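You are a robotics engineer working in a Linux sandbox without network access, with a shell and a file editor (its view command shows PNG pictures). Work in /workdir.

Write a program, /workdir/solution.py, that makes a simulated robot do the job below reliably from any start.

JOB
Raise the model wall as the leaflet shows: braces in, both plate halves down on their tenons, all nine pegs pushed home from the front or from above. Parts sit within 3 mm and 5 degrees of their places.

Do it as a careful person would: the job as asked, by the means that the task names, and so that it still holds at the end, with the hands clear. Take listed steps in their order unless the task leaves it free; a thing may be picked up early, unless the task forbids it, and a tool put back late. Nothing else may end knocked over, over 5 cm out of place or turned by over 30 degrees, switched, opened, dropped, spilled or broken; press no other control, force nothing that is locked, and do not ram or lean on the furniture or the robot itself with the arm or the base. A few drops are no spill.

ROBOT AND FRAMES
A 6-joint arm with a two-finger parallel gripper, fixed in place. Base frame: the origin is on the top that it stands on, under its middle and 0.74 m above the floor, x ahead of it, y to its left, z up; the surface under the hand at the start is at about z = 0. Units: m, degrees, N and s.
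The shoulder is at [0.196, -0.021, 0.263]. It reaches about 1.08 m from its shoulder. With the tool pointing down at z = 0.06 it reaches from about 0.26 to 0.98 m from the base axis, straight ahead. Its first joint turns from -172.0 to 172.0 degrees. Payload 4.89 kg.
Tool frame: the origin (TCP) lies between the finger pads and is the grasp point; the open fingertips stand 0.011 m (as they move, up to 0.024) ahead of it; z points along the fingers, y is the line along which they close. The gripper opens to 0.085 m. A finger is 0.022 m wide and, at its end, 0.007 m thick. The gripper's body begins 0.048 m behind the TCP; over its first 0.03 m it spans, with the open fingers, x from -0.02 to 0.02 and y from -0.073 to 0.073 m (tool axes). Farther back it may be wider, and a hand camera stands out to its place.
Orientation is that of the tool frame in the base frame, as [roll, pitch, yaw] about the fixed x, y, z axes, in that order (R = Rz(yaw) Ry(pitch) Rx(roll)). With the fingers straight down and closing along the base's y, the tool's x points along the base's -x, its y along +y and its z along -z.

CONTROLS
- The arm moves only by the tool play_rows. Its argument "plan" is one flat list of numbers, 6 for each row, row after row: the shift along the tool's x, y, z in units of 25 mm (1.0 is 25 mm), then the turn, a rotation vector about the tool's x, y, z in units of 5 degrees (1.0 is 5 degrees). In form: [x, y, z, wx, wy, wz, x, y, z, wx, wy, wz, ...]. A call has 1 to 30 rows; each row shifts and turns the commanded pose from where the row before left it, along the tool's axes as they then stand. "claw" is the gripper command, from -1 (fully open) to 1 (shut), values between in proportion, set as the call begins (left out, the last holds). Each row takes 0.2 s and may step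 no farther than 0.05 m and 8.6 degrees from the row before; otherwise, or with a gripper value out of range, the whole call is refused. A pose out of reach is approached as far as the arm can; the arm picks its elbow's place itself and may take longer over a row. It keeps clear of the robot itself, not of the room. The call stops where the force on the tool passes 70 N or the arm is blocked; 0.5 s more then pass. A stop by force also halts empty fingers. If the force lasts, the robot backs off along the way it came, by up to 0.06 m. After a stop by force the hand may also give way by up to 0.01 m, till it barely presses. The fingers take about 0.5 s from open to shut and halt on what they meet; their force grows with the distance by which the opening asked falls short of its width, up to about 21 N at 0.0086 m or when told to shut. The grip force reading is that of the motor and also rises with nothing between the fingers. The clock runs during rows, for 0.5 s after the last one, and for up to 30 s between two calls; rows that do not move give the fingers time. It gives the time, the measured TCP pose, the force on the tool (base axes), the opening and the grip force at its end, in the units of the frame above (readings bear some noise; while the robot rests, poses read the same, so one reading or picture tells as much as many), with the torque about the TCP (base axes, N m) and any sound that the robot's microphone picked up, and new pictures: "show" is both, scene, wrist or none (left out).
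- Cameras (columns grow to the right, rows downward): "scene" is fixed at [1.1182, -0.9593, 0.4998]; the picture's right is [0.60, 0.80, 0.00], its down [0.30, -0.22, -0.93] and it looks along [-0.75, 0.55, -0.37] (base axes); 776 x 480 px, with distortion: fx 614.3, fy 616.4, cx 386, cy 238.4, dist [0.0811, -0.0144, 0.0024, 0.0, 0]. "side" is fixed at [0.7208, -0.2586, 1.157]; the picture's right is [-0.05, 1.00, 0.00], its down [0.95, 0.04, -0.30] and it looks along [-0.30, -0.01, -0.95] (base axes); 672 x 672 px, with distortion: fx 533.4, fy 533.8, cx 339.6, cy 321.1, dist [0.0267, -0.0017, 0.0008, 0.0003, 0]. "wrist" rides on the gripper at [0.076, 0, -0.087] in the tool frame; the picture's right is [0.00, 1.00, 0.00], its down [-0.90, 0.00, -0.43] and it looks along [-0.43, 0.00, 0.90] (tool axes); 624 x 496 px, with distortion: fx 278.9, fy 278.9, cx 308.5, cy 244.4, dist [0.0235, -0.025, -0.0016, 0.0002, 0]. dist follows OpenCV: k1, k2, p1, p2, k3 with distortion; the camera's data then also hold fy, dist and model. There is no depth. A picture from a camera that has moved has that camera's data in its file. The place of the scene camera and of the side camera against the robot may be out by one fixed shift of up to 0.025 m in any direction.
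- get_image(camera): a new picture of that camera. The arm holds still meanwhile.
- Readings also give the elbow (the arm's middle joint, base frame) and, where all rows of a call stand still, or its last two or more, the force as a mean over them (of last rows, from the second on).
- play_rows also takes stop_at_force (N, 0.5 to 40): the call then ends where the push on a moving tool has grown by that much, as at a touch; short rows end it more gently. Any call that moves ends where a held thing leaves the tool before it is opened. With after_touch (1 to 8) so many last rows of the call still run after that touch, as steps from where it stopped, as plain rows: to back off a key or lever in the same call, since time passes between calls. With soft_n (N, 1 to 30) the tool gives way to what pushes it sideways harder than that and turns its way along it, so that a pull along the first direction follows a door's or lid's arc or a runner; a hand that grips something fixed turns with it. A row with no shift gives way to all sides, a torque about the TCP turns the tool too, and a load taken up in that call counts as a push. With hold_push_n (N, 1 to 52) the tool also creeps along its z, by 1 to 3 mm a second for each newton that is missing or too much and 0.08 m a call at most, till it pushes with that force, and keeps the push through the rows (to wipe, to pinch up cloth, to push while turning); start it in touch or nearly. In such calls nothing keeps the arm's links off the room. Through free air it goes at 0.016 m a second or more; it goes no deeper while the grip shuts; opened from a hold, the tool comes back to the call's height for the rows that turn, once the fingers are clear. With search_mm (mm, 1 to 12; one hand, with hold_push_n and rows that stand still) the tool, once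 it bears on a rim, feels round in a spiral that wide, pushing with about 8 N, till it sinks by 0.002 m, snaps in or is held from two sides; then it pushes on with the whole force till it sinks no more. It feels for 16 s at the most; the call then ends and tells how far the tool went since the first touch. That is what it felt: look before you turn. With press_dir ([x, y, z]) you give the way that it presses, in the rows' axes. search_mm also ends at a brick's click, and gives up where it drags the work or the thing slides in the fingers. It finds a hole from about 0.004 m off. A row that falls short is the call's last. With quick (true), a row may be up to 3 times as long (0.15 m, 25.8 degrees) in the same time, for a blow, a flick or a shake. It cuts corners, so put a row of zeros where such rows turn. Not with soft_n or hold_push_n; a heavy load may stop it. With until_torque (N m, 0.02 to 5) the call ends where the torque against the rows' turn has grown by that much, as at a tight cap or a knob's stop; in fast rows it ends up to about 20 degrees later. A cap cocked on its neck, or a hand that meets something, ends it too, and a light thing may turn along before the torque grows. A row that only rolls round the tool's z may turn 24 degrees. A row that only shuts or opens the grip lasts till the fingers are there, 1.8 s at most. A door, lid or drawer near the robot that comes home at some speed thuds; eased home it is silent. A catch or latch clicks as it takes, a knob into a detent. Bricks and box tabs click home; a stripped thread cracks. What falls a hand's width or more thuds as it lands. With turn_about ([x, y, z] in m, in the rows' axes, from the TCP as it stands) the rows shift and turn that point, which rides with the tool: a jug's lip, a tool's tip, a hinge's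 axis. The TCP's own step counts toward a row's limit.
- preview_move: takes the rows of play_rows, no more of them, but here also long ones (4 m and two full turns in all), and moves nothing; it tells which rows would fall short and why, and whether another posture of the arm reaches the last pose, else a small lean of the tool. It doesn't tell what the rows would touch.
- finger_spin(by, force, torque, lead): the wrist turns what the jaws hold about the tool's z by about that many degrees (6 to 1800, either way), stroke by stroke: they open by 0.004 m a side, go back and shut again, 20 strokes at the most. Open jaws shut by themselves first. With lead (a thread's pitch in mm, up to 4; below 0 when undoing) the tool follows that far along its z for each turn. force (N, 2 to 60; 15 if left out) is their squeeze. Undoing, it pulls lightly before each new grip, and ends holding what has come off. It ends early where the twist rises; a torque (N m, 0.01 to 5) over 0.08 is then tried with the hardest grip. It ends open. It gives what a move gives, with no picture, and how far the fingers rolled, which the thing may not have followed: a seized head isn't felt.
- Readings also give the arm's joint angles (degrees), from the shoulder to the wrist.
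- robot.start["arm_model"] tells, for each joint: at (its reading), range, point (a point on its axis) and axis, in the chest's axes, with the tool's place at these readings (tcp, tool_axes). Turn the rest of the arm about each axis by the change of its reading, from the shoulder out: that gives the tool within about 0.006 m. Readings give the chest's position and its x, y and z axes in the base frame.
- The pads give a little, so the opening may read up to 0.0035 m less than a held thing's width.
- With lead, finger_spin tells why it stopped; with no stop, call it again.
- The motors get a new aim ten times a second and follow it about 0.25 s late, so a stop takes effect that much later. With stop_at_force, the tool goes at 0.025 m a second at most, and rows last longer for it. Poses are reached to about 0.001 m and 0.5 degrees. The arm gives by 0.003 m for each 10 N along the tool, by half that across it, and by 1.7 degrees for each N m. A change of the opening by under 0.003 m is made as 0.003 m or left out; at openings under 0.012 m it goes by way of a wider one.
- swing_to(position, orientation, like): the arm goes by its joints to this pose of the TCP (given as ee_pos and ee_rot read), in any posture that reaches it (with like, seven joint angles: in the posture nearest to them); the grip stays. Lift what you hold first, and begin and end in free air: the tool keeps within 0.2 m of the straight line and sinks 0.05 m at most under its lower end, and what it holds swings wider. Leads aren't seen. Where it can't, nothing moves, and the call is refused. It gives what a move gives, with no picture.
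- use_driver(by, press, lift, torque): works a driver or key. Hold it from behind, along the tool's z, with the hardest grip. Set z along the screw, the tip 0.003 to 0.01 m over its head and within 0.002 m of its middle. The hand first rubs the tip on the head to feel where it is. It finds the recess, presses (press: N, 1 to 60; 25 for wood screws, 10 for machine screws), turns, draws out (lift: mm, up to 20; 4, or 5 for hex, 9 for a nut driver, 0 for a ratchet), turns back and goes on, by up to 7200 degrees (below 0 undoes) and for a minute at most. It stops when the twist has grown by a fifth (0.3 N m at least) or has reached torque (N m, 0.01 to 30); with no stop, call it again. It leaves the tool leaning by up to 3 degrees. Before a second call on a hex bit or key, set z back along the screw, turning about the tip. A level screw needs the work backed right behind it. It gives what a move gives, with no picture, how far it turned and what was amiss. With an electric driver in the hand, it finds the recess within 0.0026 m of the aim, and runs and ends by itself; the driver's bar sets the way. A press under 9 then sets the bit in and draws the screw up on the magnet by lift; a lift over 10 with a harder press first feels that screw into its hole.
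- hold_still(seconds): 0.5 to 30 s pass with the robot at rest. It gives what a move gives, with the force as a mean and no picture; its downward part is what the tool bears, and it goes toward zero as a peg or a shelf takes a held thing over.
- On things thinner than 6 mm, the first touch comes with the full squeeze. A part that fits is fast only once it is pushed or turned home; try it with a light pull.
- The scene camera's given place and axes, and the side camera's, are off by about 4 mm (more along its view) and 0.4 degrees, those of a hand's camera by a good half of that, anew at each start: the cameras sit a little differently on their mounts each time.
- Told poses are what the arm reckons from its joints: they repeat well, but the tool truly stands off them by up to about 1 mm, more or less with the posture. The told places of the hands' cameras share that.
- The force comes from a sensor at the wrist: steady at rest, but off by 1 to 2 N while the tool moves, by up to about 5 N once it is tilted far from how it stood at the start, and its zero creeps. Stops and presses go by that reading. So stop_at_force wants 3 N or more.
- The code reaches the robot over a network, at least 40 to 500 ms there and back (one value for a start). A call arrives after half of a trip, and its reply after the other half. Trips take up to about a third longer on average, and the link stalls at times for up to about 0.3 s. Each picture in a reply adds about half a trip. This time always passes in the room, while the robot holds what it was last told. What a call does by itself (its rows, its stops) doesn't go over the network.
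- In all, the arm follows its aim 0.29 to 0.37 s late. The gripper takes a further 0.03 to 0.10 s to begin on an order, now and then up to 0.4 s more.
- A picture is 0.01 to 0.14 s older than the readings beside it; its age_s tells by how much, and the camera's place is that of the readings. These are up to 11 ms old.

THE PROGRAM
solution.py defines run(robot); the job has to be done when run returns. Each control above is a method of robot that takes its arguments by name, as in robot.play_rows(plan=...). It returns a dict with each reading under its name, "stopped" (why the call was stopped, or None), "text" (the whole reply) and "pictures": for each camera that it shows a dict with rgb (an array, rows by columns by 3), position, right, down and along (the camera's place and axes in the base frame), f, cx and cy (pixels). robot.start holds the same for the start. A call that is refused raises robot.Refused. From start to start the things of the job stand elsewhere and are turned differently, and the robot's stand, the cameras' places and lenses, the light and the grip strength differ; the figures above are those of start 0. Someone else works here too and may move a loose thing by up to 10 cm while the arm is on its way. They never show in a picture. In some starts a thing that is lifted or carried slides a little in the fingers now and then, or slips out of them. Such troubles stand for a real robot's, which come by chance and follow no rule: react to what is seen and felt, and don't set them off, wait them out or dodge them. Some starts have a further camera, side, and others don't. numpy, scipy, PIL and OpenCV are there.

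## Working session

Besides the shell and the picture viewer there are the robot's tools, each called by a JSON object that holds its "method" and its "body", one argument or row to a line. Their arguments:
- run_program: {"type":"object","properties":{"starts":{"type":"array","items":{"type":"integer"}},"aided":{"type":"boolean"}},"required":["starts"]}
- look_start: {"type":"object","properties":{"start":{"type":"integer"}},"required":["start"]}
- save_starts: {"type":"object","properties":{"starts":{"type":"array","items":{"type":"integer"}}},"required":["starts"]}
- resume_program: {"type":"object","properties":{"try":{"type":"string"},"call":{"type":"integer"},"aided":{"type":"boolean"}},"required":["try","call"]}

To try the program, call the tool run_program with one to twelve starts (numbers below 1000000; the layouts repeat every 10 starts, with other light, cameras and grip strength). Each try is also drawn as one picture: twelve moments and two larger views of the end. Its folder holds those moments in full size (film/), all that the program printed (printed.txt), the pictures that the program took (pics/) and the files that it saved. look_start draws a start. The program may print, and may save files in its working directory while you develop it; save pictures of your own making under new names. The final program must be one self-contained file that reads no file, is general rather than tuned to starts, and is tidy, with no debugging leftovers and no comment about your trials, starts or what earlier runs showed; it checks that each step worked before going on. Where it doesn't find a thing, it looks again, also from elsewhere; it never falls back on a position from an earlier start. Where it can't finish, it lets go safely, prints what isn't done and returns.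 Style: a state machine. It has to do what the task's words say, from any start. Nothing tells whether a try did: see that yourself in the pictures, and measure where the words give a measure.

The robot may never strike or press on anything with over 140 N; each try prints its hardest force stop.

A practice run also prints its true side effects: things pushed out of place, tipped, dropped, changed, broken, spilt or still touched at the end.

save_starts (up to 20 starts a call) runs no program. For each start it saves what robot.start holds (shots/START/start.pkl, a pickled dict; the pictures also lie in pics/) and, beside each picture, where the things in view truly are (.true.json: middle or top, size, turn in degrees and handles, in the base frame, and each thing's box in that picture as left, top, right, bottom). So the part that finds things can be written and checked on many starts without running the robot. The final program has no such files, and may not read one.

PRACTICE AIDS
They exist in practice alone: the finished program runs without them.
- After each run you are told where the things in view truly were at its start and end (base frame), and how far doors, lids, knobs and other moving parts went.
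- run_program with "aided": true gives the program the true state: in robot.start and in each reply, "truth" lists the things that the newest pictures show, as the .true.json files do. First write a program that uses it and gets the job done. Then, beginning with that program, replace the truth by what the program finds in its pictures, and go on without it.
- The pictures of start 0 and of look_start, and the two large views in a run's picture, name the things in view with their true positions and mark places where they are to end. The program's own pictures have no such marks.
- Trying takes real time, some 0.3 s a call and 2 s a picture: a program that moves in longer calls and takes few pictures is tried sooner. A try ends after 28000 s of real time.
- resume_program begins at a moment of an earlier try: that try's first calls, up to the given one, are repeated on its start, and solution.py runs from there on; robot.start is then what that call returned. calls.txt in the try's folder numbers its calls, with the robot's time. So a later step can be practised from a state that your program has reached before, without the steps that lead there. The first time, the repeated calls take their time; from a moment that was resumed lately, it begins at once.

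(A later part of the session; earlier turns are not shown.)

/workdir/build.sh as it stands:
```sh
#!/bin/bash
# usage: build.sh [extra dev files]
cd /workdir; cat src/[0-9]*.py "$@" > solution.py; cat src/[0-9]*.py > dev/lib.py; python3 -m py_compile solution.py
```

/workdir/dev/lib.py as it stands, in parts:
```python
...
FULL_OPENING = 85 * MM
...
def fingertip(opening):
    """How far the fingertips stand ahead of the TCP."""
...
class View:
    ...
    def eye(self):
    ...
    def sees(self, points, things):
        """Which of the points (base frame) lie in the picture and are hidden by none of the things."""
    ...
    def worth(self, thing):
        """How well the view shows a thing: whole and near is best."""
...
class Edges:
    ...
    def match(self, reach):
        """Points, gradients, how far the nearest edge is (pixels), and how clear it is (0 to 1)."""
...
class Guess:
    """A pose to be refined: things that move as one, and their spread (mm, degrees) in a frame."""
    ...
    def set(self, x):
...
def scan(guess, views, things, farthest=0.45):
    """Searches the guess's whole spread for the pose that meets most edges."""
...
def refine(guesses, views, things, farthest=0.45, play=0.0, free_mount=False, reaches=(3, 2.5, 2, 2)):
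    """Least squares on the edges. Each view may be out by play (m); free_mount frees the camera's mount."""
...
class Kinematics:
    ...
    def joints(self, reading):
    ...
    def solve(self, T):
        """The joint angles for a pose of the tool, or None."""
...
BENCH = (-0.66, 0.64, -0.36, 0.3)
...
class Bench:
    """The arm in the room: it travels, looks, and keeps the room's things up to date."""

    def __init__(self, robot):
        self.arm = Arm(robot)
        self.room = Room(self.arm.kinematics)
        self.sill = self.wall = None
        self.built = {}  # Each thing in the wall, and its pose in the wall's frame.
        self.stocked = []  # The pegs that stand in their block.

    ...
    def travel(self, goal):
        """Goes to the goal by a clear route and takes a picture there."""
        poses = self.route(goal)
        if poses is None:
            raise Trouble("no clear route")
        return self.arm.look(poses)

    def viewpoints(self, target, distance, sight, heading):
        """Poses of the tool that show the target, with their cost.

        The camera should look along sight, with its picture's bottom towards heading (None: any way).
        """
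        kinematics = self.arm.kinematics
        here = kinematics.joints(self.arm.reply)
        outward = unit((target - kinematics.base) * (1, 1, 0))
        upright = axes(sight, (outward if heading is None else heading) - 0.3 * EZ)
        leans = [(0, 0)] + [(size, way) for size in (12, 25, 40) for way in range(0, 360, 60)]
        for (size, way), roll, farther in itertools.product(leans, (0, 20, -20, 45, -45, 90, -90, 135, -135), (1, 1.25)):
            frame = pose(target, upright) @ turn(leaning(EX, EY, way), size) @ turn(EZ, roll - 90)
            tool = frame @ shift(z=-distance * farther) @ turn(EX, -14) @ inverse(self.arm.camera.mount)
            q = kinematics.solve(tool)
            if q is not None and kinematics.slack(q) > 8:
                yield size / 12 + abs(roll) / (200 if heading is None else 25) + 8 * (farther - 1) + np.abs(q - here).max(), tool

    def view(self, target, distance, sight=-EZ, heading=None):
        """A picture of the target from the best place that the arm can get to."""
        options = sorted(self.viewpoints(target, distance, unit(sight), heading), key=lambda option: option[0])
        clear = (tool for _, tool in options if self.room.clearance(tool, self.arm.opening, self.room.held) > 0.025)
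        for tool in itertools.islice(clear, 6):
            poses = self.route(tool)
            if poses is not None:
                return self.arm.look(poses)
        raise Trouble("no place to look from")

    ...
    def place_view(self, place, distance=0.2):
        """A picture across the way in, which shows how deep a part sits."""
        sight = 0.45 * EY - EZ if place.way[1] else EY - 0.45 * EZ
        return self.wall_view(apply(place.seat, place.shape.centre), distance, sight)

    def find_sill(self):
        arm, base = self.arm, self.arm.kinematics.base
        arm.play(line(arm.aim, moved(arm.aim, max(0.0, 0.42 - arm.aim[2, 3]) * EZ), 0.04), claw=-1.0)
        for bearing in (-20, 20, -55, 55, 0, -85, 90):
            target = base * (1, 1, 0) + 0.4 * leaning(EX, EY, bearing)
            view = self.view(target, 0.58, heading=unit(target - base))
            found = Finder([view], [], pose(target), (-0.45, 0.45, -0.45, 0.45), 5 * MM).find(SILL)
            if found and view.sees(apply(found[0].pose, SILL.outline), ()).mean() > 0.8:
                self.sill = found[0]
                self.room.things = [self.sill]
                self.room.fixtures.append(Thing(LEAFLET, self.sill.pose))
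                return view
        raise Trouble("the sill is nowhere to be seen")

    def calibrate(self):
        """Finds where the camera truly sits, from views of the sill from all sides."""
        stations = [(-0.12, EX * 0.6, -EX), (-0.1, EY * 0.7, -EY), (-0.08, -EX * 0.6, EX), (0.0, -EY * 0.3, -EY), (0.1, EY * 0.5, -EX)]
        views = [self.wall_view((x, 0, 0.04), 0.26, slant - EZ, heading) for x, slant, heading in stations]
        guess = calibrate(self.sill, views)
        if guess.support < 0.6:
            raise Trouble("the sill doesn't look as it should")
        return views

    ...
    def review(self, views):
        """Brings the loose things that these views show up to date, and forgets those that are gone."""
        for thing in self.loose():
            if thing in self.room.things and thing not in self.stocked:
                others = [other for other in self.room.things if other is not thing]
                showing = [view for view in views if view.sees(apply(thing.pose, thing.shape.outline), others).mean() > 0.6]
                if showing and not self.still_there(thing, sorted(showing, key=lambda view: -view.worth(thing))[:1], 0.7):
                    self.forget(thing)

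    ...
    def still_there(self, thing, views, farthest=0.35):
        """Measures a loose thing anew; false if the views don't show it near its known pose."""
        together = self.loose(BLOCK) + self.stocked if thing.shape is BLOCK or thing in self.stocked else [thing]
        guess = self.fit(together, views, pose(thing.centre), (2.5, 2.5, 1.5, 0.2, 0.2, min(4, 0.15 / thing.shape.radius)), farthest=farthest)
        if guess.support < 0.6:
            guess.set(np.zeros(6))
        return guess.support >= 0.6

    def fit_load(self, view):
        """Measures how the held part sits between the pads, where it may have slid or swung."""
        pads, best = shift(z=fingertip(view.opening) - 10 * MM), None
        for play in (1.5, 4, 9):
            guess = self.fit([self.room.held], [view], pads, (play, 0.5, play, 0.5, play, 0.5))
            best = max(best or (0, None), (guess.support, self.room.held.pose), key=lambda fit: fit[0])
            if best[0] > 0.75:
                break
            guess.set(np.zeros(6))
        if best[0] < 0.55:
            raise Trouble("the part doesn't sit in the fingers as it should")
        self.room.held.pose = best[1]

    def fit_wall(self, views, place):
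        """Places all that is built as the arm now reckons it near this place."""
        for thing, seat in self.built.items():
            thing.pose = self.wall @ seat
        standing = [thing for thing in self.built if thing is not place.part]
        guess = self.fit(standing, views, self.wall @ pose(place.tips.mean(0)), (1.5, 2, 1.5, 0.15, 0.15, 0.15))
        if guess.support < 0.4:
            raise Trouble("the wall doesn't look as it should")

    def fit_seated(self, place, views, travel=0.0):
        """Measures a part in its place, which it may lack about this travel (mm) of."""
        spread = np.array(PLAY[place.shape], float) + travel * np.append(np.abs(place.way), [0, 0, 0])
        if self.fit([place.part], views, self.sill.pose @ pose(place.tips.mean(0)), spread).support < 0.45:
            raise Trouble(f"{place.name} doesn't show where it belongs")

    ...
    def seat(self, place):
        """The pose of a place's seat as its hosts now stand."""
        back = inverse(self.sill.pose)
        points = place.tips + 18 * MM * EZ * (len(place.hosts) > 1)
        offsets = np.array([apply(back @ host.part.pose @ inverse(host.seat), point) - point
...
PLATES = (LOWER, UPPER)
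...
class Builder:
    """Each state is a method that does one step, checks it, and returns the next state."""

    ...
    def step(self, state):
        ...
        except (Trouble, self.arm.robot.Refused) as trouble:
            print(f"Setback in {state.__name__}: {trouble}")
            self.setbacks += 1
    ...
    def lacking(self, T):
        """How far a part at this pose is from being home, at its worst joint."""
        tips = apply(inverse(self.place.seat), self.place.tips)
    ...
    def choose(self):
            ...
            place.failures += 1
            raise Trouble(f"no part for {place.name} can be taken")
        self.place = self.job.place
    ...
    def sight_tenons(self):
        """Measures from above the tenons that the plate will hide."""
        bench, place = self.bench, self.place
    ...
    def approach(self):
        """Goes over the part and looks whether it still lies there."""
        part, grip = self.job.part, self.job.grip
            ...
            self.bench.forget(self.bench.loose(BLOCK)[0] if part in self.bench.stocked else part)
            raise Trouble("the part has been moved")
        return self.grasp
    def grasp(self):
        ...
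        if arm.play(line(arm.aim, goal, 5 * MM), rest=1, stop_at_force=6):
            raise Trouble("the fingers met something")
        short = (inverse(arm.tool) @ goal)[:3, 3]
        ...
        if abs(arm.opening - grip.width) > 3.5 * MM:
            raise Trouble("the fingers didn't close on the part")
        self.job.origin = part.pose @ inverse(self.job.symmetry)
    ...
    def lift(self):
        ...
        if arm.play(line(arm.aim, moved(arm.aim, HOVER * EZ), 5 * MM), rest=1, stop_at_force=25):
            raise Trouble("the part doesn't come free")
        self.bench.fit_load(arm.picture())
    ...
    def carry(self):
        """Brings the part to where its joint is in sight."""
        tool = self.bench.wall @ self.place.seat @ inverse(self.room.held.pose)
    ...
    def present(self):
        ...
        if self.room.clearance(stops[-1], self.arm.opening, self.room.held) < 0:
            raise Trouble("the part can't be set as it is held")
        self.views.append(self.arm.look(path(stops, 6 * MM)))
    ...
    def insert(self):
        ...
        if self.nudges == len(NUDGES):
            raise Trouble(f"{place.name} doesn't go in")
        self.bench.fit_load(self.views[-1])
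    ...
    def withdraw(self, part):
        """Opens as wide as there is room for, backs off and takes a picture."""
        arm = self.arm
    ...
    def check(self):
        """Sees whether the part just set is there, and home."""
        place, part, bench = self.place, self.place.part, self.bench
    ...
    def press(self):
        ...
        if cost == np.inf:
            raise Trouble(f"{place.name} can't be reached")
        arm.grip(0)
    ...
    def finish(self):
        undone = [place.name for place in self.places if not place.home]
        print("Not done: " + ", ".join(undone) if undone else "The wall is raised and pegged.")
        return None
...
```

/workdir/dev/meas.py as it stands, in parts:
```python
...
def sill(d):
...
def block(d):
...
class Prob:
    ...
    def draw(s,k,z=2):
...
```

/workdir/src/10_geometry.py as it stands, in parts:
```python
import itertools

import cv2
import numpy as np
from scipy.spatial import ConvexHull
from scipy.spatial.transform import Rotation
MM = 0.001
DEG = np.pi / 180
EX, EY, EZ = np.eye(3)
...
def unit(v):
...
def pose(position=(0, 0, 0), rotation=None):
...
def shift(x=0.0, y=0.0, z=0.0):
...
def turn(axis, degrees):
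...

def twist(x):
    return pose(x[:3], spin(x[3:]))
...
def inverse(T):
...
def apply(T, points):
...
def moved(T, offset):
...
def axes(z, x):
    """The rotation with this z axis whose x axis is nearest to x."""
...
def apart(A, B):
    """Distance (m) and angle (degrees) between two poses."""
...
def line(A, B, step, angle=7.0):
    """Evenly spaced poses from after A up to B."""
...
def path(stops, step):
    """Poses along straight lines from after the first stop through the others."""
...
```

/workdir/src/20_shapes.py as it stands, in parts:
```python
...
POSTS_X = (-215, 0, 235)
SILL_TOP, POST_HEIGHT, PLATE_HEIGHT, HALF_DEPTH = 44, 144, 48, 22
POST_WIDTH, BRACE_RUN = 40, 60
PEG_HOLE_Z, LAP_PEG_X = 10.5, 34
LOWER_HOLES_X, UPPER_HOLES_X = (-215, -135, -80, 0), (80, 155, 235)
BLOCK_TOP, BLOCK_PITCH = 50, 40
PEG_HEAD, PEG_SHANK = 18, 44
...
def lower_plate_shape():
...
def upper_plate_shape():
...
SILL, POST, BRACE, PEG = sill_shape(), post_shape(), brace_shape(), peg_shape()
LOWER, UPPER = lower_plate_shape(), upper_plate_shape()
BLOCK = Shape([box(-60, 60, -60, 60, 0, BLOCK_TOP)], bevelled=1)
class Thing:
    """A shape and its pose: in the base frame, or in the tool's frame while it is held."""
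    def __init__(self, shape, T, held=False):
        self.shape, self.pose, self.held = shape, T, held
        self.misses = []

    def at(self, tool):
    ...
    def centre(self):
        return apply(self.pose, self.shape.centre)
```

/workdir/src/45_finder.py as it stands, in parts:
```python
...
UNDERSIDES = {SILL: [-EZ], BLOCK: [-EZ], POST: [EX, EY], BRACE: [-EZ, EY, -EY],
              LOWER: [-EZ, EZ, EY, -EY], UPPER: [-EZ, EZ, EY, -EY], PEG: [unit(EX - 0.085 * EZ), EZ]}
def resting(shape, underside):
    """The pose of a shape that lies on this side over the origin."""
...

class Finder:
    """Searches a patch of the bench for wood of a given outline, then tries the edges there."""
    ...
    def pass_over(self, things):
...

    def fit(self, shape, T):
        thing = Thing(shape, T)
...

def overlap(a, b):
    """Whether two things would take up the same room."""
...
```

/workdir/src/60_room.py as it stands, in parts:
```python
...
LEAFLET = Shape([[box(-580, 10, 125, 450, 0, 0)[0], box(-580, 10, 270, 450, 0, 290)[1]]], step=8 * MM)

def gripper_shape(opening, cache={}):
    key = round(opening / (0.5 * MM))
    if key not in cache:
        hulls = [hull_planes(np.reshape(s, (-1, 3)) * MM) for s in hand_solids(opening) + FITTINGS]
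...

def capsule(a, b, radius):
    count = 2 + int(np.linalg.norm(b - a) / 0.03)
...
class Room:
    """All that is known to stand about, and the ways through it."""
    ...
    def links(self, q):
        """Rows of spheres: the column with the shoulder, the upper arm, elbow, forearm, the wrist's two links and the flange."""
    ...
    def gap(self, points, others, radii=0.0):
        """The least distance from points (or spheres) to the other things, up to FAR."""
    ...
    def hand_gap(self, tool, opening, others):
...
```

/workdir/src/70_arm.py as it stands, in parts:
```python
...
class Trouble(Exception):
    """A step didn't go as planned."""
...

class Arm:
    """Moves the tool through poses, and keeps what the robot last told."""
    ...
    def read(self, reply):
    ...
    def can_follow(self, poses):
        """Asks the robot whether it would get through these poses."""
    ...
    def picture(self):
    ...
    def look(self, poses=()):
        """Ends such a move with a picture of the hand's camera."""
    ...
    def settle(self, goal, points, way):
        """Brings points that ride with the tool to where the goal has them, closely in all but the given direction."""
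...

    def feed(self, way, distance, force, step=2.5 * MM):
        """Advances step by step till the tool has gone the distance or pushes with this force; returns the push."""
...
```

```bash
cd /workdir; cp -r src src_v1; cat > src/65_plan.py <<'E'

# ---------------------------------------------------------------- the leaflet's steps and the grips

class Place:
    """A part's seat in the wall's frame, the way in and its length, the points that lead, and the places that take it.

    For a peg, draw is the direction in which the tenon's hole lies off the plate's until the peg draws them together.
    """

    CLEAR = 3.2 * MM

    def __init__(self, name, shape, seat, way, travel, tips, hosts=(), draw=np.zeros(3)):
        self.name, self.shape, self.seat, self.hosts, self.draw = name, shape, seat, hosts, draw
        self.way, self.travel, self.tips = way, travel * MM, np.array(tips) * MM
        self.part, self.home, self.failures = None, False, 0

    def mouth(self, tool, wall):
        """The tool's pose just before the joint, given its pose at the seat."""
        return moved(tool, -(self.travel + self.CLEAR) * wall[:3, :3] @ self.way)

    def stations(self, tool, wall):
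        """The poses on the way there; the joint is measured from the first and the last."""
        mouth, way = self.mouth(tool, wall), wall[:3, :3] @ self.way
        if self.shape is BRACE:
            return [mouth @ shift(z=-0.05), mouth]
        if self.shape in PLATES:
            return [moved(mouth, -0.025 * way - 0.078 * wall[:3, 1]), moved(mouth, -0.015 * way), mouth]
        if self.shape is PEG:
            return [moved(mouth, -0.035 * way), moved(mouth, -0.02 * way)]
        return [moved(mouth, -0.025 * way), mouth]


def leaflet():
    """The leaflet's steps, each a list of places."""
    shoulder = SILL_TOP + POST_HEIGHT
    posts = [Place(f"the {name} post", POST, shift(x * MM, 0, SILL_TOP * MM), -EZ, 26, [(x, 0, SILL_TOP - 26)])
             for name, x in zip(("left", "middle", "right"), POSTS_X)]
    braces, draws = [], {}
    for number, (k, side) in enumerate(((0, 1), (1, -1), (1, 1), (2, -1)), 1):
        centre = np.array([POSTS_X[k] + side * (POST_WIDTH + BRACE_RUN) / 2, 0, shoulder - BRACE_RUN / 2]) * MM
        seat = pose(centre, axes(side * EY, side * EX + EZ))
        braces.append(Place(f"brace {number}", BRACE, seat, -side * EX, 18.8, [(POSTS_X[k], 0, shoulder - BRACE_RUN)], [posts[k]]))
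        draws[POSTS_X[k] + side * (POST_WIDTH // 2 + BRACE_RUN)] = unit(side * EX - EZ)
    lower = Place("the lower plate half", LOWER, shift(z=shoulder * MM), -EZ, 21, [(x, 0, shoulder) for x in LOWER_HOLES_X],
                  [posts[0], braces[0], braces[1], posts[1]])
    upper = Place("the upper plate half", UPPER, shift(z=shoulder * MM), -EZ, 24, [(x, 0, shoulder) for x in UPPER_HOLES_X],
                  [braces[2], braces[3], posts[2]])
    holes = [(upper, (s * LAP_PEG_X, 0, PLATE_HEIGHT), EZ) for s in (-1, 1)]
    holes += [(plate, (x, -HALF_DEPTH, PEG_HOLE_Z), -EY) for plate, row in ((lower, LOWER_HOLES_X), (upper, UPPER_HOLES_X)) for x in row]
    pegs = []
    for number, (plate, mouth, out) in enumerate(holes, 1):
        mouth = mouth + shoulder * EZ
        pegs.append(Place(f"peg {number}", PEG, pose(mouth * MM, axes(out, EX)), -out, PEG_SHANK, [mouth - PEG_SHANK * out],
                          [plate], draws.get(mouth[0], np.zeros(3))))
    return [posts, braces, [lower], [upper], pegs[:2], pegs[2:]]


class Grip:
    """The tool's pose in a part's frame, the width held, and how much less it is liked than the best.

    With a roll, the hand leans sideways to take the part, which then turns to lie flat on the pads.
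    """

    def __init__(self, centre, z, x, depth, width, cost, roll=0):
        self.width, self.cost = width * MM, cost
        middle, back = pose(np.array(centre) * MM, axes(z, x)), shift(z=depth * MM - fingertip(self.width))
        self.pose, self.taking = middle @ back, middle @ turn(EX, roll) @ back


def leaning(z, towards, degrees):
    return np.cos(degrees * DEG) * np.array(z) + np.sin(degrees * DEG) * np.array(towards)


def post_grips():
    for side, lean, height in itertools.product((EX, -EX, EY, -EY), (45, 37, 53, 30, 60, 22), (70, 55, 90, 110)):
        # No deeper than keeps the post's edge off the fingers' links.
        depth = min(10, 45 - (20 if side[0] else 22) / np.cos(lean * DEG) - 13 * np.tan(lean * DEG))
        yield Grip((0, 0, height), leaning(-side, -EZ, lean), -EZ, depth, 44 if side[0] else 40,
                   abs(lean - 42) / 15 + abs(height - 70) / 15 + max(0, -depth) / 12)


def brace_grips():
    for face, end, along, roll in itertools.product((1, -1), (1, -1), (0, 6, -6, 12, -12), (0, 7, -7, 14, -14)):
        yield Grip((along, 0, 0), -face * EZ, end * EX, 6.5 - abs(roll) * 0.28, 21, abs(along) / 12 + abs(roll) / 5, roll)


def plate_grips(balance):
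    for end, offset, lean in itertools.product((1, -1), (0, -12, 12, -25, 25), (0, 15, -15, 30, -30)):
        yield Grip((balance + offset, 0, PLATE_HEIGHT), leaning(-EZ, EX, lean), end * EX, 30, 44, abs(offset) / 8 + abs(lean) / 15)


def peg_grips():
    """Along the peg for one that stands, and across it for one that lies."""
    for angle in range(0, 360, 45):
        side = leaning(EX, EY, angle)
        for lean, cost in ((0, 0), (-12, 0.3), (-24, 1), (-33, 2), (12, 2), (24, 4)):
            yield Grip((0, 0, 10), leaning(-EZ, side, lean), side, 6.5 - abs(lean) / 9, 13, cost)
        for lean, roll in itertools.product((-90, -105, -75, -60, 90, 105, 75, 60), (0, 8, -8, 15, -15)):
            along, across = np.cos(lean * DEG), abs(np.sin(lean * DEG))
            depth = (5 - 11 * abs(along + 0.085) - 0.26 * abs(roll)) / across
            yield Grip((0, 0, 10 - 10 * along), leaning(-EZ, side, lean), leaning(side, EZ, lean), depth, 13,
                       5 + (lean > 0) + abs(roll) / 8 + abs(along), roll)


def turning_grips(centre, sides):
    """Grips that only serve to lay a part down anew: for each side that it may lie on, the depth and the width."""
    for (side, depth, width), end, lean in itertools.product(sides, (1, -1), (0, 20, -20)):
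        yield Grip(centre, leaning(side, EX, lean), end * EX, depth, width, abs(lean) / 15)


BALANCE = {LOWER: -119, UPPER: 128}
GRIPS = {POST: list(post_grips()), BRACE: list(brace_grips()), PEG: list(peg_grips()),
         **{plate: list(plate_grips(x)) for plate, x in BALANCE.items()}}
TURNING_GRIPS = {BRACE: list(turning_grips((0, 0, 0), [(EY, 3, 18), (-EY, 3, 18)])),
                 **{plate: list(turning_grips((x, 0, 24), [(EY, 0, 48), (-EY, 0, 48), (EZ, -2, 44)])) for plate, x in BALANCE.items()}}
SYMMETRIES = {POST: [np.eye(4), turn(EZ, 180)], BRACE: [np.eye(4), turn(EY, 180)], LOWER: [np.eye(4)], UPPER: [np.eye(4)],
              PEG: [turn(EZ, angle) for angle in range(0, 360, 45)]}

JAW_ROOMS = {14 * MM: 0, 9 * MM: 0.4, 5.5 * MM: 1.2}  # How much wider than a part the jaws may open, and the cost.
BERTHS = list(itertools.product((-0.4, -0.25, -0.1, 0.05, 0.2, 0.35), (-0.14, -0.2)))  # In the wall's frame.


class Handling:
    """One way to bring a part to a place or, with a berth, to another pose on the bench."""

    def __init__(self, place, part, grip, opening, cost, symmetry=np.eye(4), berth=None):
        self.place, self.part, self.grip, self.opening = place, part, grip, opening
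        self.cost, self.symmetry, self.berth = cost, symmetry, berth


class Planner:
    """Chooses which part goes where next, and how it is held. Misses are extra costs for grips that have failed."""

    def __init__(self, room, wall, misses):
        self.room, self.wall, self.misses = room, wall, misses

    def difficulty(self, poses, opening, part):
        """A cost for working at these poses: infinite if one is blocked, and high if they are cramped."""
        cost, kinematics = 0.0, self.room.kinematics
        for tool in poses:
            clearance = self.room.clearance(tool, opening, ignore=[part])
            if clearance < 1 * MM:
                return np.inf
            slack = kinematics.slack(kinematics.solve(tool))
            cost = max(cost, max(0, 1 - clearance / (8 * MM)) + 4 * max(0, 1 - slack / 12) ** 2 + 0.6 * max(0, 1 - slack / 30))
        return cost

    def picking(self, part, grip):
        """The cost of taking the part by this grip, and how far to open for it."""
        tool = part.pose @ grip.taking
        options = [(np.inf, 0.0)]
        if tool[2, 2] < -0.4 and lowest_of_hand(tool, grip.width) > part.lowest + 0.5 * MM:
            for room, cost in JAW_ROOMS.items():
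                opening = grip.width + room
                if cost < min(options)[0] and self.room.hand_gap(tool, opening, [part]) > 0.5 * MM:
                    options.append((cost + self.difficulty([tool, tool @ shift(z=-0.06), moved(tool, 0.06 * EZ)], opening, part), opening))
        return min(options)

    def placing(self, place, part, tool_in_part, width):
        tool = self.wall @ place.seat @ tool_in_part
        last = moved(tool, -4 * MM * (place.shape is PEG) * self.wall[:3, :3] @ place.way)
        return self.difficulty([last, last @ shift(z=-0.05), place.mouth(tool, self.wall), place.stations(tool, self.wall)[0]],
                               width + 7 * MM, part)

    def best(self, place, parts):
        """The best way to bring one of these parts to the place, or None."""
        best, bound, placings = None, np.inf, {}
        for grip, part in itertools.product(sorted(GRIPS[place.shape], key=lambda g: g.cost), parts):
            cost = grip.cost + self.misses[grip]
            picking, opening = self.picking(part, grip) if cost < bound else (np.inf, 0)
            cost += picking
            for symmetry in SYMMETRIES[place.shape]:
                if cost < bound:
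                    key = (np.round(symmetry @ grip.pose, 4) + 0.0).tobytes()
                    if key not in placings:
                        placings[key] = self.placing(place, part, symmetry @ grip.pose, grip.width)
                    if cost + placings[key] < bound:
                        bound = cost + placings[key]
                        best = Handling(place, part, grip, opening, bound, symmetry)
        return best

    def first(self, places, parts):
        """The handling to begin with so that the other parts can still be fetched and set."""
        known = {}

        def outlook(places, parts):
            if not places or not parts:
                return 0.0, None
            if (places, parts) not in known:
                options = [(1e4, None)]
                for place, part in itertools.product(places, parts):
                    handling = self.best(place, [part])
                    if handling:
                        lying, part.pose = part.pose, self.wall @ place.seat
                        options.append((handling.cost ** 2 + outlook(places - {place}, parts - {part})[0] * 0.99, handling))
                        part.pose = lying
                known[places, parts] = min(options, key=lambda option: option[0])
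            return known[places, parts]

        return outlook(frozenset(places), frozenset(parts))[1]

    def laying(self, part, grip, opening, rest):
        """The cost of letting the part go so that it comes to this rest, and its pose when it is let go.

        Where the hand would have to lie on the bench, the part is left on its edge to tip over.
        """
        tool, berth = rest @ grip.pose, rest
        if abs(tool[2, 2]) < 0.3:
            berth = about(apply(rest, part.shape.centre), np.cross(tool[:3, 2], -EZ), 32) @ rest
            tool = berth @ grip.pose
        if tool[2, 2] > -0.4:
            return np.inf, None
        lift = EZ * max(-Thing(part.shape, berth).lowest, 1.5 * MM - lowest_of_hand(tool, opening))
        tool = moved(tool, lift)
        return self.difficulty([tool, tool @ shift(z=-0.06), moved(tool, 0.06 * EZ)], opening, part), moved(berth, lift)

    def restaging(self, place, part):
        """A way to lay a part down anew so that it can then be brought to the place, or None."""
        takes = [(grip.cost + self.misses[grip] + cost, grip, opening)
                 for grip in GRIPS[part.shape] + TURNING_GRIPS.get(part.shape, []) for cost, opening in [self.picking(part, grip)]]
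        takes = sorted((take for take in takes if take[0] < np.inf), key=lambda take: take[0])[:6]
        others = [thing for thing in self.room.things if thing is not part]
        upside_down = part.shape in PLATES and part.pose[2, 2] < -0.5
        sides = [EY, -EY] if upside_down else [-EZ, EZ] if part.shape is BRACE else [-EZ] if part.shape in PLATES else [-part.pose[2, :3]]
        options, lying = [], part.pose
        for (x, y), yaw, side in itertools.product(sorted(BERTHS, key=lambda at: np.linalg.norm(apply(self.wall, np.append(at, 0)) - part.centre)),
                                                   range(0, 360, 30), sides):
            part.pose = self.wall @ shift(x, y) @ turn(EZ, yaw) @ resting(part.shape, nearest_side(part.shape, side))
            corners = apply(inverse(self.wall) @ part.pose, part.shape.corners)
            if takes and len(options) < 8 and on_bench(corners, 0.03) and self.room.gap(apply(part.pose, part.shape.outline), others) > 0.03:
                cost, berth, grip, opening = min(((cost + laying, berth, grip, opening) for cost, grip, opening in takes
                                                  for laying, berth in [self.laying(part, grip, grip.width + 9 * MM, part.pose)]),
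                                                 key=lambda option: option[0])
                onward = cost < np.inf and (upside_down or self.best(place, [part]))
                if onward:
                    options.append(Handling(place, part, grip, opening, cost + (0 if upside_down else onward.cost), berth=berth))
        part.pose = lying
        return min(options, key=lambda option: option.cost, default=None)
E
python3 - <<'E'
import re
def sub(f,a,b,n=1):
    s=open(f).read(); assert a in s,(f,a); open(f,'w').write(s.replace(a,b,n))
sub('src/10_geometry.py','''def twist(x):''','''def about(point, axis, degrees):
    """A turn about a line through a point."""
    return pose(point) @ turn(unit(axis), degrees) @ pose(-point)


def twist(x):''')
sub('src/10_geometry.py','import itertools\n','import collections\nimport itertools\n')
sub('src/10_geometry.py','from scipy.spatial import ConvexHull','from scipy.optimize import linprog\nfrom scipy.spatial import ConvexHull')
sub('src/20_shapes.py','''LOWER, UPPER = lower_plate_shape(), upper_plate_shape()''','''PLATES = LOWER, UPPER = lower_plate_shape(), upper_plate_shape()''')
sub('src/20_shapes.py','''        self.misses = []
''','')
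sub('src/20_shapes.py','''        return apply(self.pose, self.shape.centre)
''','''        return apply(self.pose, self.shape.centre)

    @property
    def lowest(self):
        return apply(self.pose, self.shape.corners)[:, 2].min()

    def heights(self, points):
        """How high the thing's top is over these points of the bench; zero beside it."""
        top = np.zeros(len(points))
        for hull in self.shape.hulls:
            planes = hull @ inverse(self.pose)
            level = -(points[:, :2] @ planes[:, :2].T + planes[:, 3]) / np.where(np.abs(planes[:, 2]) < 1e-6, 1e-6, planes[:, 2])
            up = planes[:, 2] > -1e-6
            top = np.maximum(top, level[:, up].min(1) * (level[:, up].min(1) > level[:, ~up].max(1)))
        return top
''')
sub('src/60_room.py','''def capsule(''','''def lowest_of_hand(tool, opening):
    return apply(tool, gripper_shape(opening)[0])[:, 2].min()


def capsule(''')
sub('src/60_room.py','''

def gripper_shape(''','''BENCH = (-0.6, 0.6, -0.3, 0.3)  # From left to right and from front to back, in the wall's frame.


def on_bench(points, margin):
    return ((points[..., :2] > np.array(BENCH[::2]) + margin) & (points[..., :2] < np.array(BENCH[1::2]) - margin)).all()


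def gripper_shape(''')
s=open('src/70_arm.py').read()
s=s[:s.index('    def feed(')]+'''    def feed(self, way, distance, force, sway=lambda ahead: np.eye(4)):
        """Advances step by step till the tool has gone the distance or pushes with this force; returns the push.

        sway gives a change of the pose for each distance along the way.
        """
        start, origin, free = self.aim, self.tool[:3, 3], self.force
        ahead = push = 0.0
        while ahead < distance + force * 0.4 * MM + 2 * MM:
            left = distance - (self.tool[:3, 3] - origin) @ way
            if left < 0.5 * MM or push > force or np.linalg.norm(self.force - free) > force + 15:
                break
            ahead += np.clip(left, 1 * MM, 2.5 * MM)
            if self.play([sway(ahead) @ moved(start, ahead * way)], rest=1):
                break
            push = (free - self.force) @ way
        return push
'''
s=s.replace('''class Arm:''','''class Amiss(Trouble):
    """What has been built doesn't look as it should."""


class Arm:''')
open('src/70_arm.py','w').write(s)

s=open('src/45_finder.py').read()
s=s.replace('''class Finder:''','''def nearest_side(shape, down):
    """The side to lie on that is nearest to a direction in the shape's frame."""
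    sides = [turn(EZ, a)[:3, :3] @ UNDERSIDES[PEG][0] for a in range(0, 360, 45)] if shape is PEG else np.vstack([np.eye(3), -np.eye(3)])
    return max(sides, key=lambda side: side @ down)


def propped(thing, others):
    """The pose that a thing comes to if it is lowered onto the others."""
    T = thing.pose
    for _ in range(4):
        points, centre = apply(T, thing.shape.outline), apply(T, thing.shape.centre)
        ground = np.max([other.heights(points) for other in others], axis=0)
        rise = np.column_stack([np.ones(len(points)), points[:, :2] - centre[:2]])
        up, a, b = linprog((1, 0, 0), -rise, points[:, 2] - ground, bounds=[(None, None), (-0.2, 0.2), (-0.2, 0.2)]).x
        T = moved(about(centre, (b, -a, 0), np.arctan(np.hypot(a, b)) / DEG) @ T, up * EZ)
    return T


class Finder:''')
a=s.index('    def fit(self'); b=s.index('def overlap')
s=s[:a]+'''    def fit(self, shape, T, tilt=0.3):
        thing = Thing(shape, T)
        guess = Guess([thing], pose(thing.centre), (4, 4, 1.5 + tilt / 2, tilt, tilt, min(6, 0.2 / shape.radius)))
        views = sorted(self.views, key=lambda view: -view.worth(thing))[:3]
        scan(guess, views, self.known, farthest=1.2)
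        refine([guess], views, self.known, farthest=1.2, play=1.5 * MM)
        return guess.support if guess.samples > 30 else 0.0, thing

    def fits(self, shape, T, fallen):
        """The fits for a match: flat on the bench and, if it may have fallen there, on what it would touch."""
        thing = Thing(shape, T)
        if not any(overlap(thing, other) for other in self.known):
            yield self.fit(shape, T)
        low = [other for other in self.known if not other.held and other.lowest < 0.03]
        thing.pose = propped(thing, low) if fallen else T
        if apart(T, thing.pose)[0] > 2 * MM and not any(overlap(thing, other) for other in self.known):
            yield self.fit(shape, thing.pose, tilt=3)

    def find(self, shape, count=1, fallen=False, least=0.66):
        """Up to count things of this shape, the clearest first; fallen ones may lie on any side."""
        matches = [m for side in UNDERSIDES[shape][:None if fallen else 1] for m in self.matches(shape, side)]
        fits = ((support, score, thing) for score, T in sorted(matches, key=lambda match: -match[0])
                for support, thing in self.fits(shape, T, fallen))
        found = []
        for support, _, thing in sorted(itertools.islice(fits, (20 if fallen else 6) + 2 * count), key=lambda fit: -fit[0] - 0.3 * fit[1]):
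            if support > least and len(found) < count and not any(overlap(thing, other) for other in found):
                found.append(thing)
        return found


'''+s[b:]
open('src/45_finder.py','w').write(s)
E
cat > src/80_bench.py <<'E'

# ---------------------------------------------------------------- looking about and getting about

KIT = {BLOCK: 1, POST: 3, BRACE: 4, LOWER: 1, UPPER: 1, PEG: 9}
# How far a part can sit off the wall's own pose, about the points that lead it in (mm, degrees).
PLAY = {POST: (0.4, 0.4, 0.4, 0.8, 0.8, 0.3), BRACE: (0.7, 0.7, 0.7, 1.5, 1.5, 1.5), PEG: (0.4, 0.4, 0.4, 1, 1, 1),
        LOWER: (1, 1, 1, 0.6, 0.4, 0.4), UPPER: (1, 1, 1, 0.6, 0.4, 0.4)}


class Bench:
    """The arm in the room: it travels, looks, and keeps the room's things up to date."""

    def __init__(self, robot):
        self.arm = Arm(robot)
        self.room = Room(self.arm.kinematics)
        self.sill = self.wall = None
        self.built = {}  # Each thing in the wall, and its pose in the wall's frame.
        self.stocked = []  # The pegs that stand in their block.

    # ---- getting about

    def route(self, goal):
        """A clear route; a load stays over the bench if it can."""
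        def over_bench(route):
            return not self.room.held or on_bench(np.array([apply(inverse(self.wall) @ T, self.room.held.centre) for T in route]), 0.06)

        for margin, wanted in ((0.02, over_bench), (0.008, over_bench), (0.008, bool)):
            routes = itertools.islice(self.room.routes(self.arm.aim, goal, self.arm.opening, margin), 30)
            for route in itertools.islice(filter(wanted, routes), 8):
                if self.arm.can_follow(route):
                    return route
        return None

    def travel(self, goal):
        """Goes to the goal by a clear route and takes a picture there."""
        poses = self.route(goal)
        if poses is None:
            raise Trouble("no clear route")
        return self.arm.look(poses)

    def viewpoints(self, target, distance, sight, heading):
        """Poses of the tool that show the target, with their cost.

        The camera should look along sight, with its picture's bottom towards heading (None: any way).
        """
        kinematics = self.arm.kinematics
        here = kinematics.joints(self.arm.reply)
        outward = unit((target - kinematics.base) * (1, 1, 0))
        upright = axes(sight, (outward if heading is None else heading) - 0.3 * EZ)
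        leans = [(0, 0)] + [(size, way) for size in (12, 25, 40) for way in range(0, 360, 60)]
        for (size, way), roll, farther in itertools.product(leans, (0, 20, -20, 45, -45, 90, -90, 135, -135), (1, 1.25, 1.7)):
            frame = pose(target, upright) @ turn(leaning(EX, EY, way), size) @ turn(EZ, roll - 90)
            tool = frame @ shift(z=-distance * farther) @ turn(EX, -14) @ inverse(self.arm.camera.mount)
            q = kinematics.solve(tool)
            if q is not None and kinematics.slack(q) > 8:
                yield size / 12 + abs(roll) / (200 if heading is None else 25) + 8 * (farther - 1) + np.abs(q - here).max(), tool

    def view(self, target, distance, sight=-EZ, heading=None):
        """A picture of the target from the best place that the arm can get to."""
        options = sorted(self.viewpoints(target, distance, unit(sight), heading), key=lambda option: option[0])
        clear = (tool for _, tool in options if self.room.clearance(tool, self.arm.opening, self.room.held) > 0.025)
        for tool in itertools.islice(clear, 6):
            poses = self.route(tool)
            if poses is not None:
                return self.arm.look(poses)
        raise Trouble("no place to look from")

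    def wall_views(self, *requests):
        """Such pictures, with target, distance, sight and heading in the wall's frame; those that can't be had are left out."""
        wall, views = self.sill.pose, []
        for point, distance, sight, heading in requests:
            with contextlib.suppress(Trouble):
                views.append(self.view(apply(wall, np.array(point)), distance, wall[:3, :3] @ sight,
                                       None if heading is None else wall[:3, :3] @ heading))
        return views

    def place_views(self, place, aside=0.0):
        """A picture across the way in, which shows how deep a part sits."""
        sight = 0.45 * EY - EZ if place.way[1] else EY - 0.45 * EZ
        return self.wall_views((apply(place.seat, place.shape.centre), 0.2, sight + aside * EX, -EY))

    def sweep(self):
        return self.wall_views(*[((x, -0.05, 0), 0.48, -EZ, -EY) for x in (0.4, 0.12, -0.16, -0.44)])

    # ---- what stands and lies about

    def find_sill(self, distance):
        arm, base = self.arm, self.arm.kinematics.base
        arm.play(line(arm.aim, moved(arm.aim, max(0.0, 0.42 - arm.aim[2, 3]) * EZ), 0.04), claw=-1.0)
        for bearing in (-20, 20, -55, 55, 0, -85, 90):
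            target = base * (1, 1, 0) + 0.4 * leaning(EX, EY, bearing)
            view = self.view(target, distance, heading=unit(target - base))
            found = Finder([view], [], pose(target), (-0.45, 0.45, -0.45, 0.45), 5 * MM).find(SILL)
            if found and view.sees(apply(found[0].pose, SILL.outline), ()).mean() > 0.8:
                self.sill = found[0]
                self.room.things = [self.sill]
                self.room.fixtures[1:] = [Thing(LEAFLET, self.sill.pose)]
                return
        raise Trouble("the sill is nowhere to be seen")

    def calibrate(self):
        """Finds where the camera truly sits, from views of the sill from all sides."""
        stations = [(-0.12, EX * 0.6, -EX), (-0.1, EY * 0.7, -EY), (-0.08, -EX * 0.6, EX), (0.0, -EY * 0.3, -EY), (0.1, EY * 0.5, -EX)]
        views = self.wall_views(*[((x, 0, 0.04), 0.26, slant - EZ, heading) for x, slant, heading in stations])
        told = self.arm.camera.mount
        if len(views) < 3 or calibrate(self.sill, views).support < 0.6:
            self.arm.camera.mount = told
            raise Trouble("the sill doesn't look as it should")
        return views

    def survey(self, distance):
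        """Finds the sill from this distance, calibrates the camera and finds the loose parts."""
        self.find_sill(distance)
        near, far = self.calibrate(), self.sweep()
        self.built = {self.sill: pose()}
        finder = Finder(far, self.room.things, self.sill.pose, BENCH, 3 * MM)
        for shape in (BLOCK, POST, BRACE, LOWER, UPPER):
            found = finder.find(shape, KIT[shape])
            finder.pass_over(found)
            self.room.things += found
        guesses = [Guess([thing], pose(thing.centre), (2, 2, 1.5, 0.3, 0.3, 1)) for thing in self.room.things]
        refine(guesses, near + far, self.room.things, farthest=0.7, play=0.3 * MM, free_mount=True)
        self.wall = self.sill.pose
        self.stock_pegs(far, 0.0)

    def loose(self, shape=None):
        return [t for t in self.room.things if t not in self.built and not t.held and shape in (None, t.shape)]

    def missing(self):
        """A shape for each thing of the kit that isn't accounted for."""
        return [shape for shape in KIT for _ in range(KIT[shape] - sum(thing.shape is shape for thing in self.room.things))]

    def forget(self, thing):
        for gone in [thing] + (self.stocked if thing.shape is BLOCK else []):
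            self.room.things.remove(gone)
            self.built.pop(gone, None)
        self.stocked = [peg for peg in self.stocked if peg in self.room.things]
        if self.room.held is thing:
            self.room.held = None

    def standing(self, peg, views):
        """How clearly the views show a peg in its hole of the block."""
        return self.fit([Thing(PEG, peg.pose)], views, peg.pose, (0.5, 0.5, 0.5, 0.5, 0.5, 0.5), farthest=0.7).support

    def stock_pegs(self, views, least):
        """Puts the missing pegs down to those holes of the block where they show best, if they show this clearly."""
        holes = itertools.product((-BLOCK_PITCH, 0, BLOCK_PITCH), (-BLOCK_PITCH, 0, BLOCK_PITCH), [BLOCK_TOP])
        pegs = [Thing(PEG, block.pose @ pose(np.array(hole) * MM)) for hole in holes for block in self.loose(BLOCK)]
        shown = {peg: self.standing(peg, views) for peg in pegs if not any(overlap(peg, other) for other in self.stocked)}
        found = [peg for peg in sorted(shown, key=shown.get, reverse=True)[:self.missing().count(PEG)] if shown[peg] >= least]
        self.stocked += found
        self.room.things += found

    def review(self, views):
        """Brings the loose things that these views show up to date, and forgets those that are gone."""
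        for thing in self.loose():
            if thing in self.room.things and thing not in self.stocked:
                others = [other for other in self.room.things if other is not thing]
                showing = [view for view in views if view.sees(apply(thing.pose, thing.shape.outline), others).mean() > 0.6]
                if showing and not self.still_there(thing, sorted(showing, key=lambda view: -view.worth(thing))[:1], 0.7):
                    self.forget(thing)

    def finder(self, views, shape, point, reach):
        """A finder for the bench around a point of the wall's frame."""
        extent = np.clip(np.repeat(point[:2], 2) + reach * np.array([-1, 1, -1, 1]), np.repeat(BENCH[::2], 2), np.repeat(BENCH[1::2], 2))
        return Finder(views, self.room.things, self.wall, extent, 1.5 * MM if shape is PEG else 3 * MM)

    def look_into(self, hint):
        """Looks closely at what may be a missing thing, and takes it up if it is."""
        point, shape = apply(inverse(self.wall), hint.centre), hint.shape
        views = self.wall_views(*[(point, max(0.22, 2.2 * shape.radius), slant - EZ, None) for slant in (0 * EX, 0.3 * EX - 0.2 * point[1] / abs(point[1]) * EY)])
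        found = self.finder(views, shape, point, 2 * shape.radius + 0.03).find(shape, fallen=True) if views else []
        self.room.things += found
        if found and shape is BLOCK:
            self.stock_pegs(views, 0.4)

    def lookouts(self, spot, thorough):
        """Views for a search, each lot with the middle and the reach of its patch."""
        if spot is not None:
            point = np.clip(apply(inverse(self.wall), spot), (BENCH[0], BENCH[2], 0), (BENCH[1], BENCH[3], 0))
            yield self.wall_views((point, 0.4, -EZ, None)), point, 0.3
        if self.missing():
            yield self.sweep(), np.zeros(3), 1.0
        for y, x in itertools.product((-0.15, 0.15), np.linspace(-0.45, 0.45, 5)) if thorough else ():
            if self.missing():
                yield self.wall_views(((x, y, 0), 0.3, -EZ - 2 * y * EY, None)), np.array([x, y, 0]), 0.25

    def search(self, spot, thorough):
        """Looks for what is missing: around the spot, over the whole bench and, if thorough, from near by."""
        for views, point, reach in self.lookouts(spot, thorough):
            self.review(views)
            if views and PEG in self.missing():
                self.stock_pegs(views, 0.75)
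            for shape in KIT:
                if views and shape in self.missing():
                    for hint in self.finder(views, shape, point, reach).find(shape, 3, fallen=True, least=0.45):
                        if shape in self.missing():
                            self.look_into(hint)

    # ---- measuring

    def fit(self, things, views, frame, spread, farthest=0.35):
        if not views:
            raise Trouble("no place to look from")
        guess = Guess(things, frame, spread)
        scan(guess, views, self.room.things, farthest + 0.1)
        refine([guess], views, self.room.things, farthest)
        return guess

    def still_there(self, thing, views, farthest=0.35):
        """Measures a loose thing anew; false if the views don't show it near its known pose."""
        together = self.loose(BLOCK) + self.stocked if thing.shape is BLOCK else [thing]
        guess = self.fit(together, views, pose(thing.centre), (2.5, 2.5, 1.5, 0.2, 0.2, min(4, 0.15 / thing.shape.radius)), farthest)
        if guess.support < 0.6:
            guess.set(np.zeros(6))
        return guess.support >= 0.6

    def fit_load(self, view):
        """Measures how the held part sits between the pads, where it may have slid or swung."""
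        load, pads = self.room.held, shift(z=fingertip(view.opening) - 10 * MM)
        support, found = 0.0, load.pose
        for play in (1.5, 4, 9):
            guess = self.fit([load], [view], pads, (play, 0.5, play, 0.5, play, 0.5))
            if guess.support > support + 0.07:
                support, found = guess.support, load.pose
            guess.set(np.zeros(6))
            if support > 0.75:
                break
        if support < 0.55:
            raise Trouble("the part doesn't sit in the fingers as it should")
        load.pose = found

    def fit_wall(self, views, place):
        """Places all that is built as the arm now reckons it near this place."""
        for thing, seat in self.built.items():
            thing.pose = self.wall @ seat
        standing = [thing for thing in self.built if thing is not place.part]
        if self.fit(standing, views, self.wall @ pose(place.tips.mean(0)), (1.5, 2, 1.5, 0.15, 0.15, 0.15)).support < 0.4:
            raise Amiss("the wall doesn't look as it should")

    def fit_seated(self, place, views, travel=0.0):
        """Measures a part in its place, where its depth is in doubt by about this travel (mm); tells how clearly it shows."""
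        spread = np.array(PLAY[place.shape], float) + travel * np.append(np.abs(place.way), [0, 0, 0])
        return self.fit([place.part], views, self.sill.pose @ pose(place.tips.mean(0)), spread).support

    def fit_hosts(self, views, place):
        for host in place.hosts:
            if self.fit_seated(host, views) < 0.45:
                raise Amiss(f"{host.name} doesn't show where it belongs")

    def fit_joint(self, views, place):
        """Measures the wall and then, unless there are several, the part that takes this place's part."""
        self.fit_wall(views, place)
        if len(place.hosts) == 1:
            self.fit_hosts(views, place)

    def remember(self, part):
        self.built[part] = inverse(self.sill.pose) @ part.pose

    def seat(self, place):
        """The pose of a place's seat as its hosts now stand."""
        back = inverse(self.sill.pose)
        points = place.tips + 18 * MM * EZ * (len(place.hosts) > 1)
        offsets = np.array([apply(back @ host.part.pose @ inverse(host.seat), point) - point
                            for host, point in zip(place.hosts, points)] or [np.zeros(3)])
        if len(offsets) == 1:
            return self.sill.pose @ pose(offsets[0]) @ place.seat
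        slope, offset = np.polyfit(points[:, 0], offsets[:, 1], 1)
        middle = (offsets[:, 0].min() + offsets[:, 0].max()) / 2
        return self.sill.pose @ shift(middle, offset) @ turn(EZ, slope / DEG) @ place.seat
E
sed -i 's/^import collections$/import collections\nimport contextlib/' src/10_geometry.py
cat > src/90_builder.py <<'E'

# ---------------------------------------------------------------- the job, as a state machine

HOVER = 0.06
FEED_FORCE = {POST: 9, BRACE: 6, LOWER: 9, UPPER: 9, PEG: 11}
PRESS_FORCES = (14, 28, 48)  # For the first, the second and each further press on a part.
SEATED = 1.8 * MM  # A part that lacks no more than this is home.
NUDGES = [(0, 0), (0, 0), (0, 1), (1, 0), (-1, 0), (0, -1), (1, 1), (-1, 1), (1, -1), (-1, -1), (0, 2), (2, 0), (-2, 0), (0, -2)]
MOST_FAILURES, MOST_SETBACKS, MOST_INSPECTIONS = 8, 40, 4


class Builder:
    """Each state is a method that does one step, checks it, and returns the next state."""

    def __init__(self, robot):
        self.bench = Bench(robot)
        self.arm, self.room = self.bench.arm, self.bench.room
        self.steps = leaflet()
        self.places = [place for step in self.steps for place in step]
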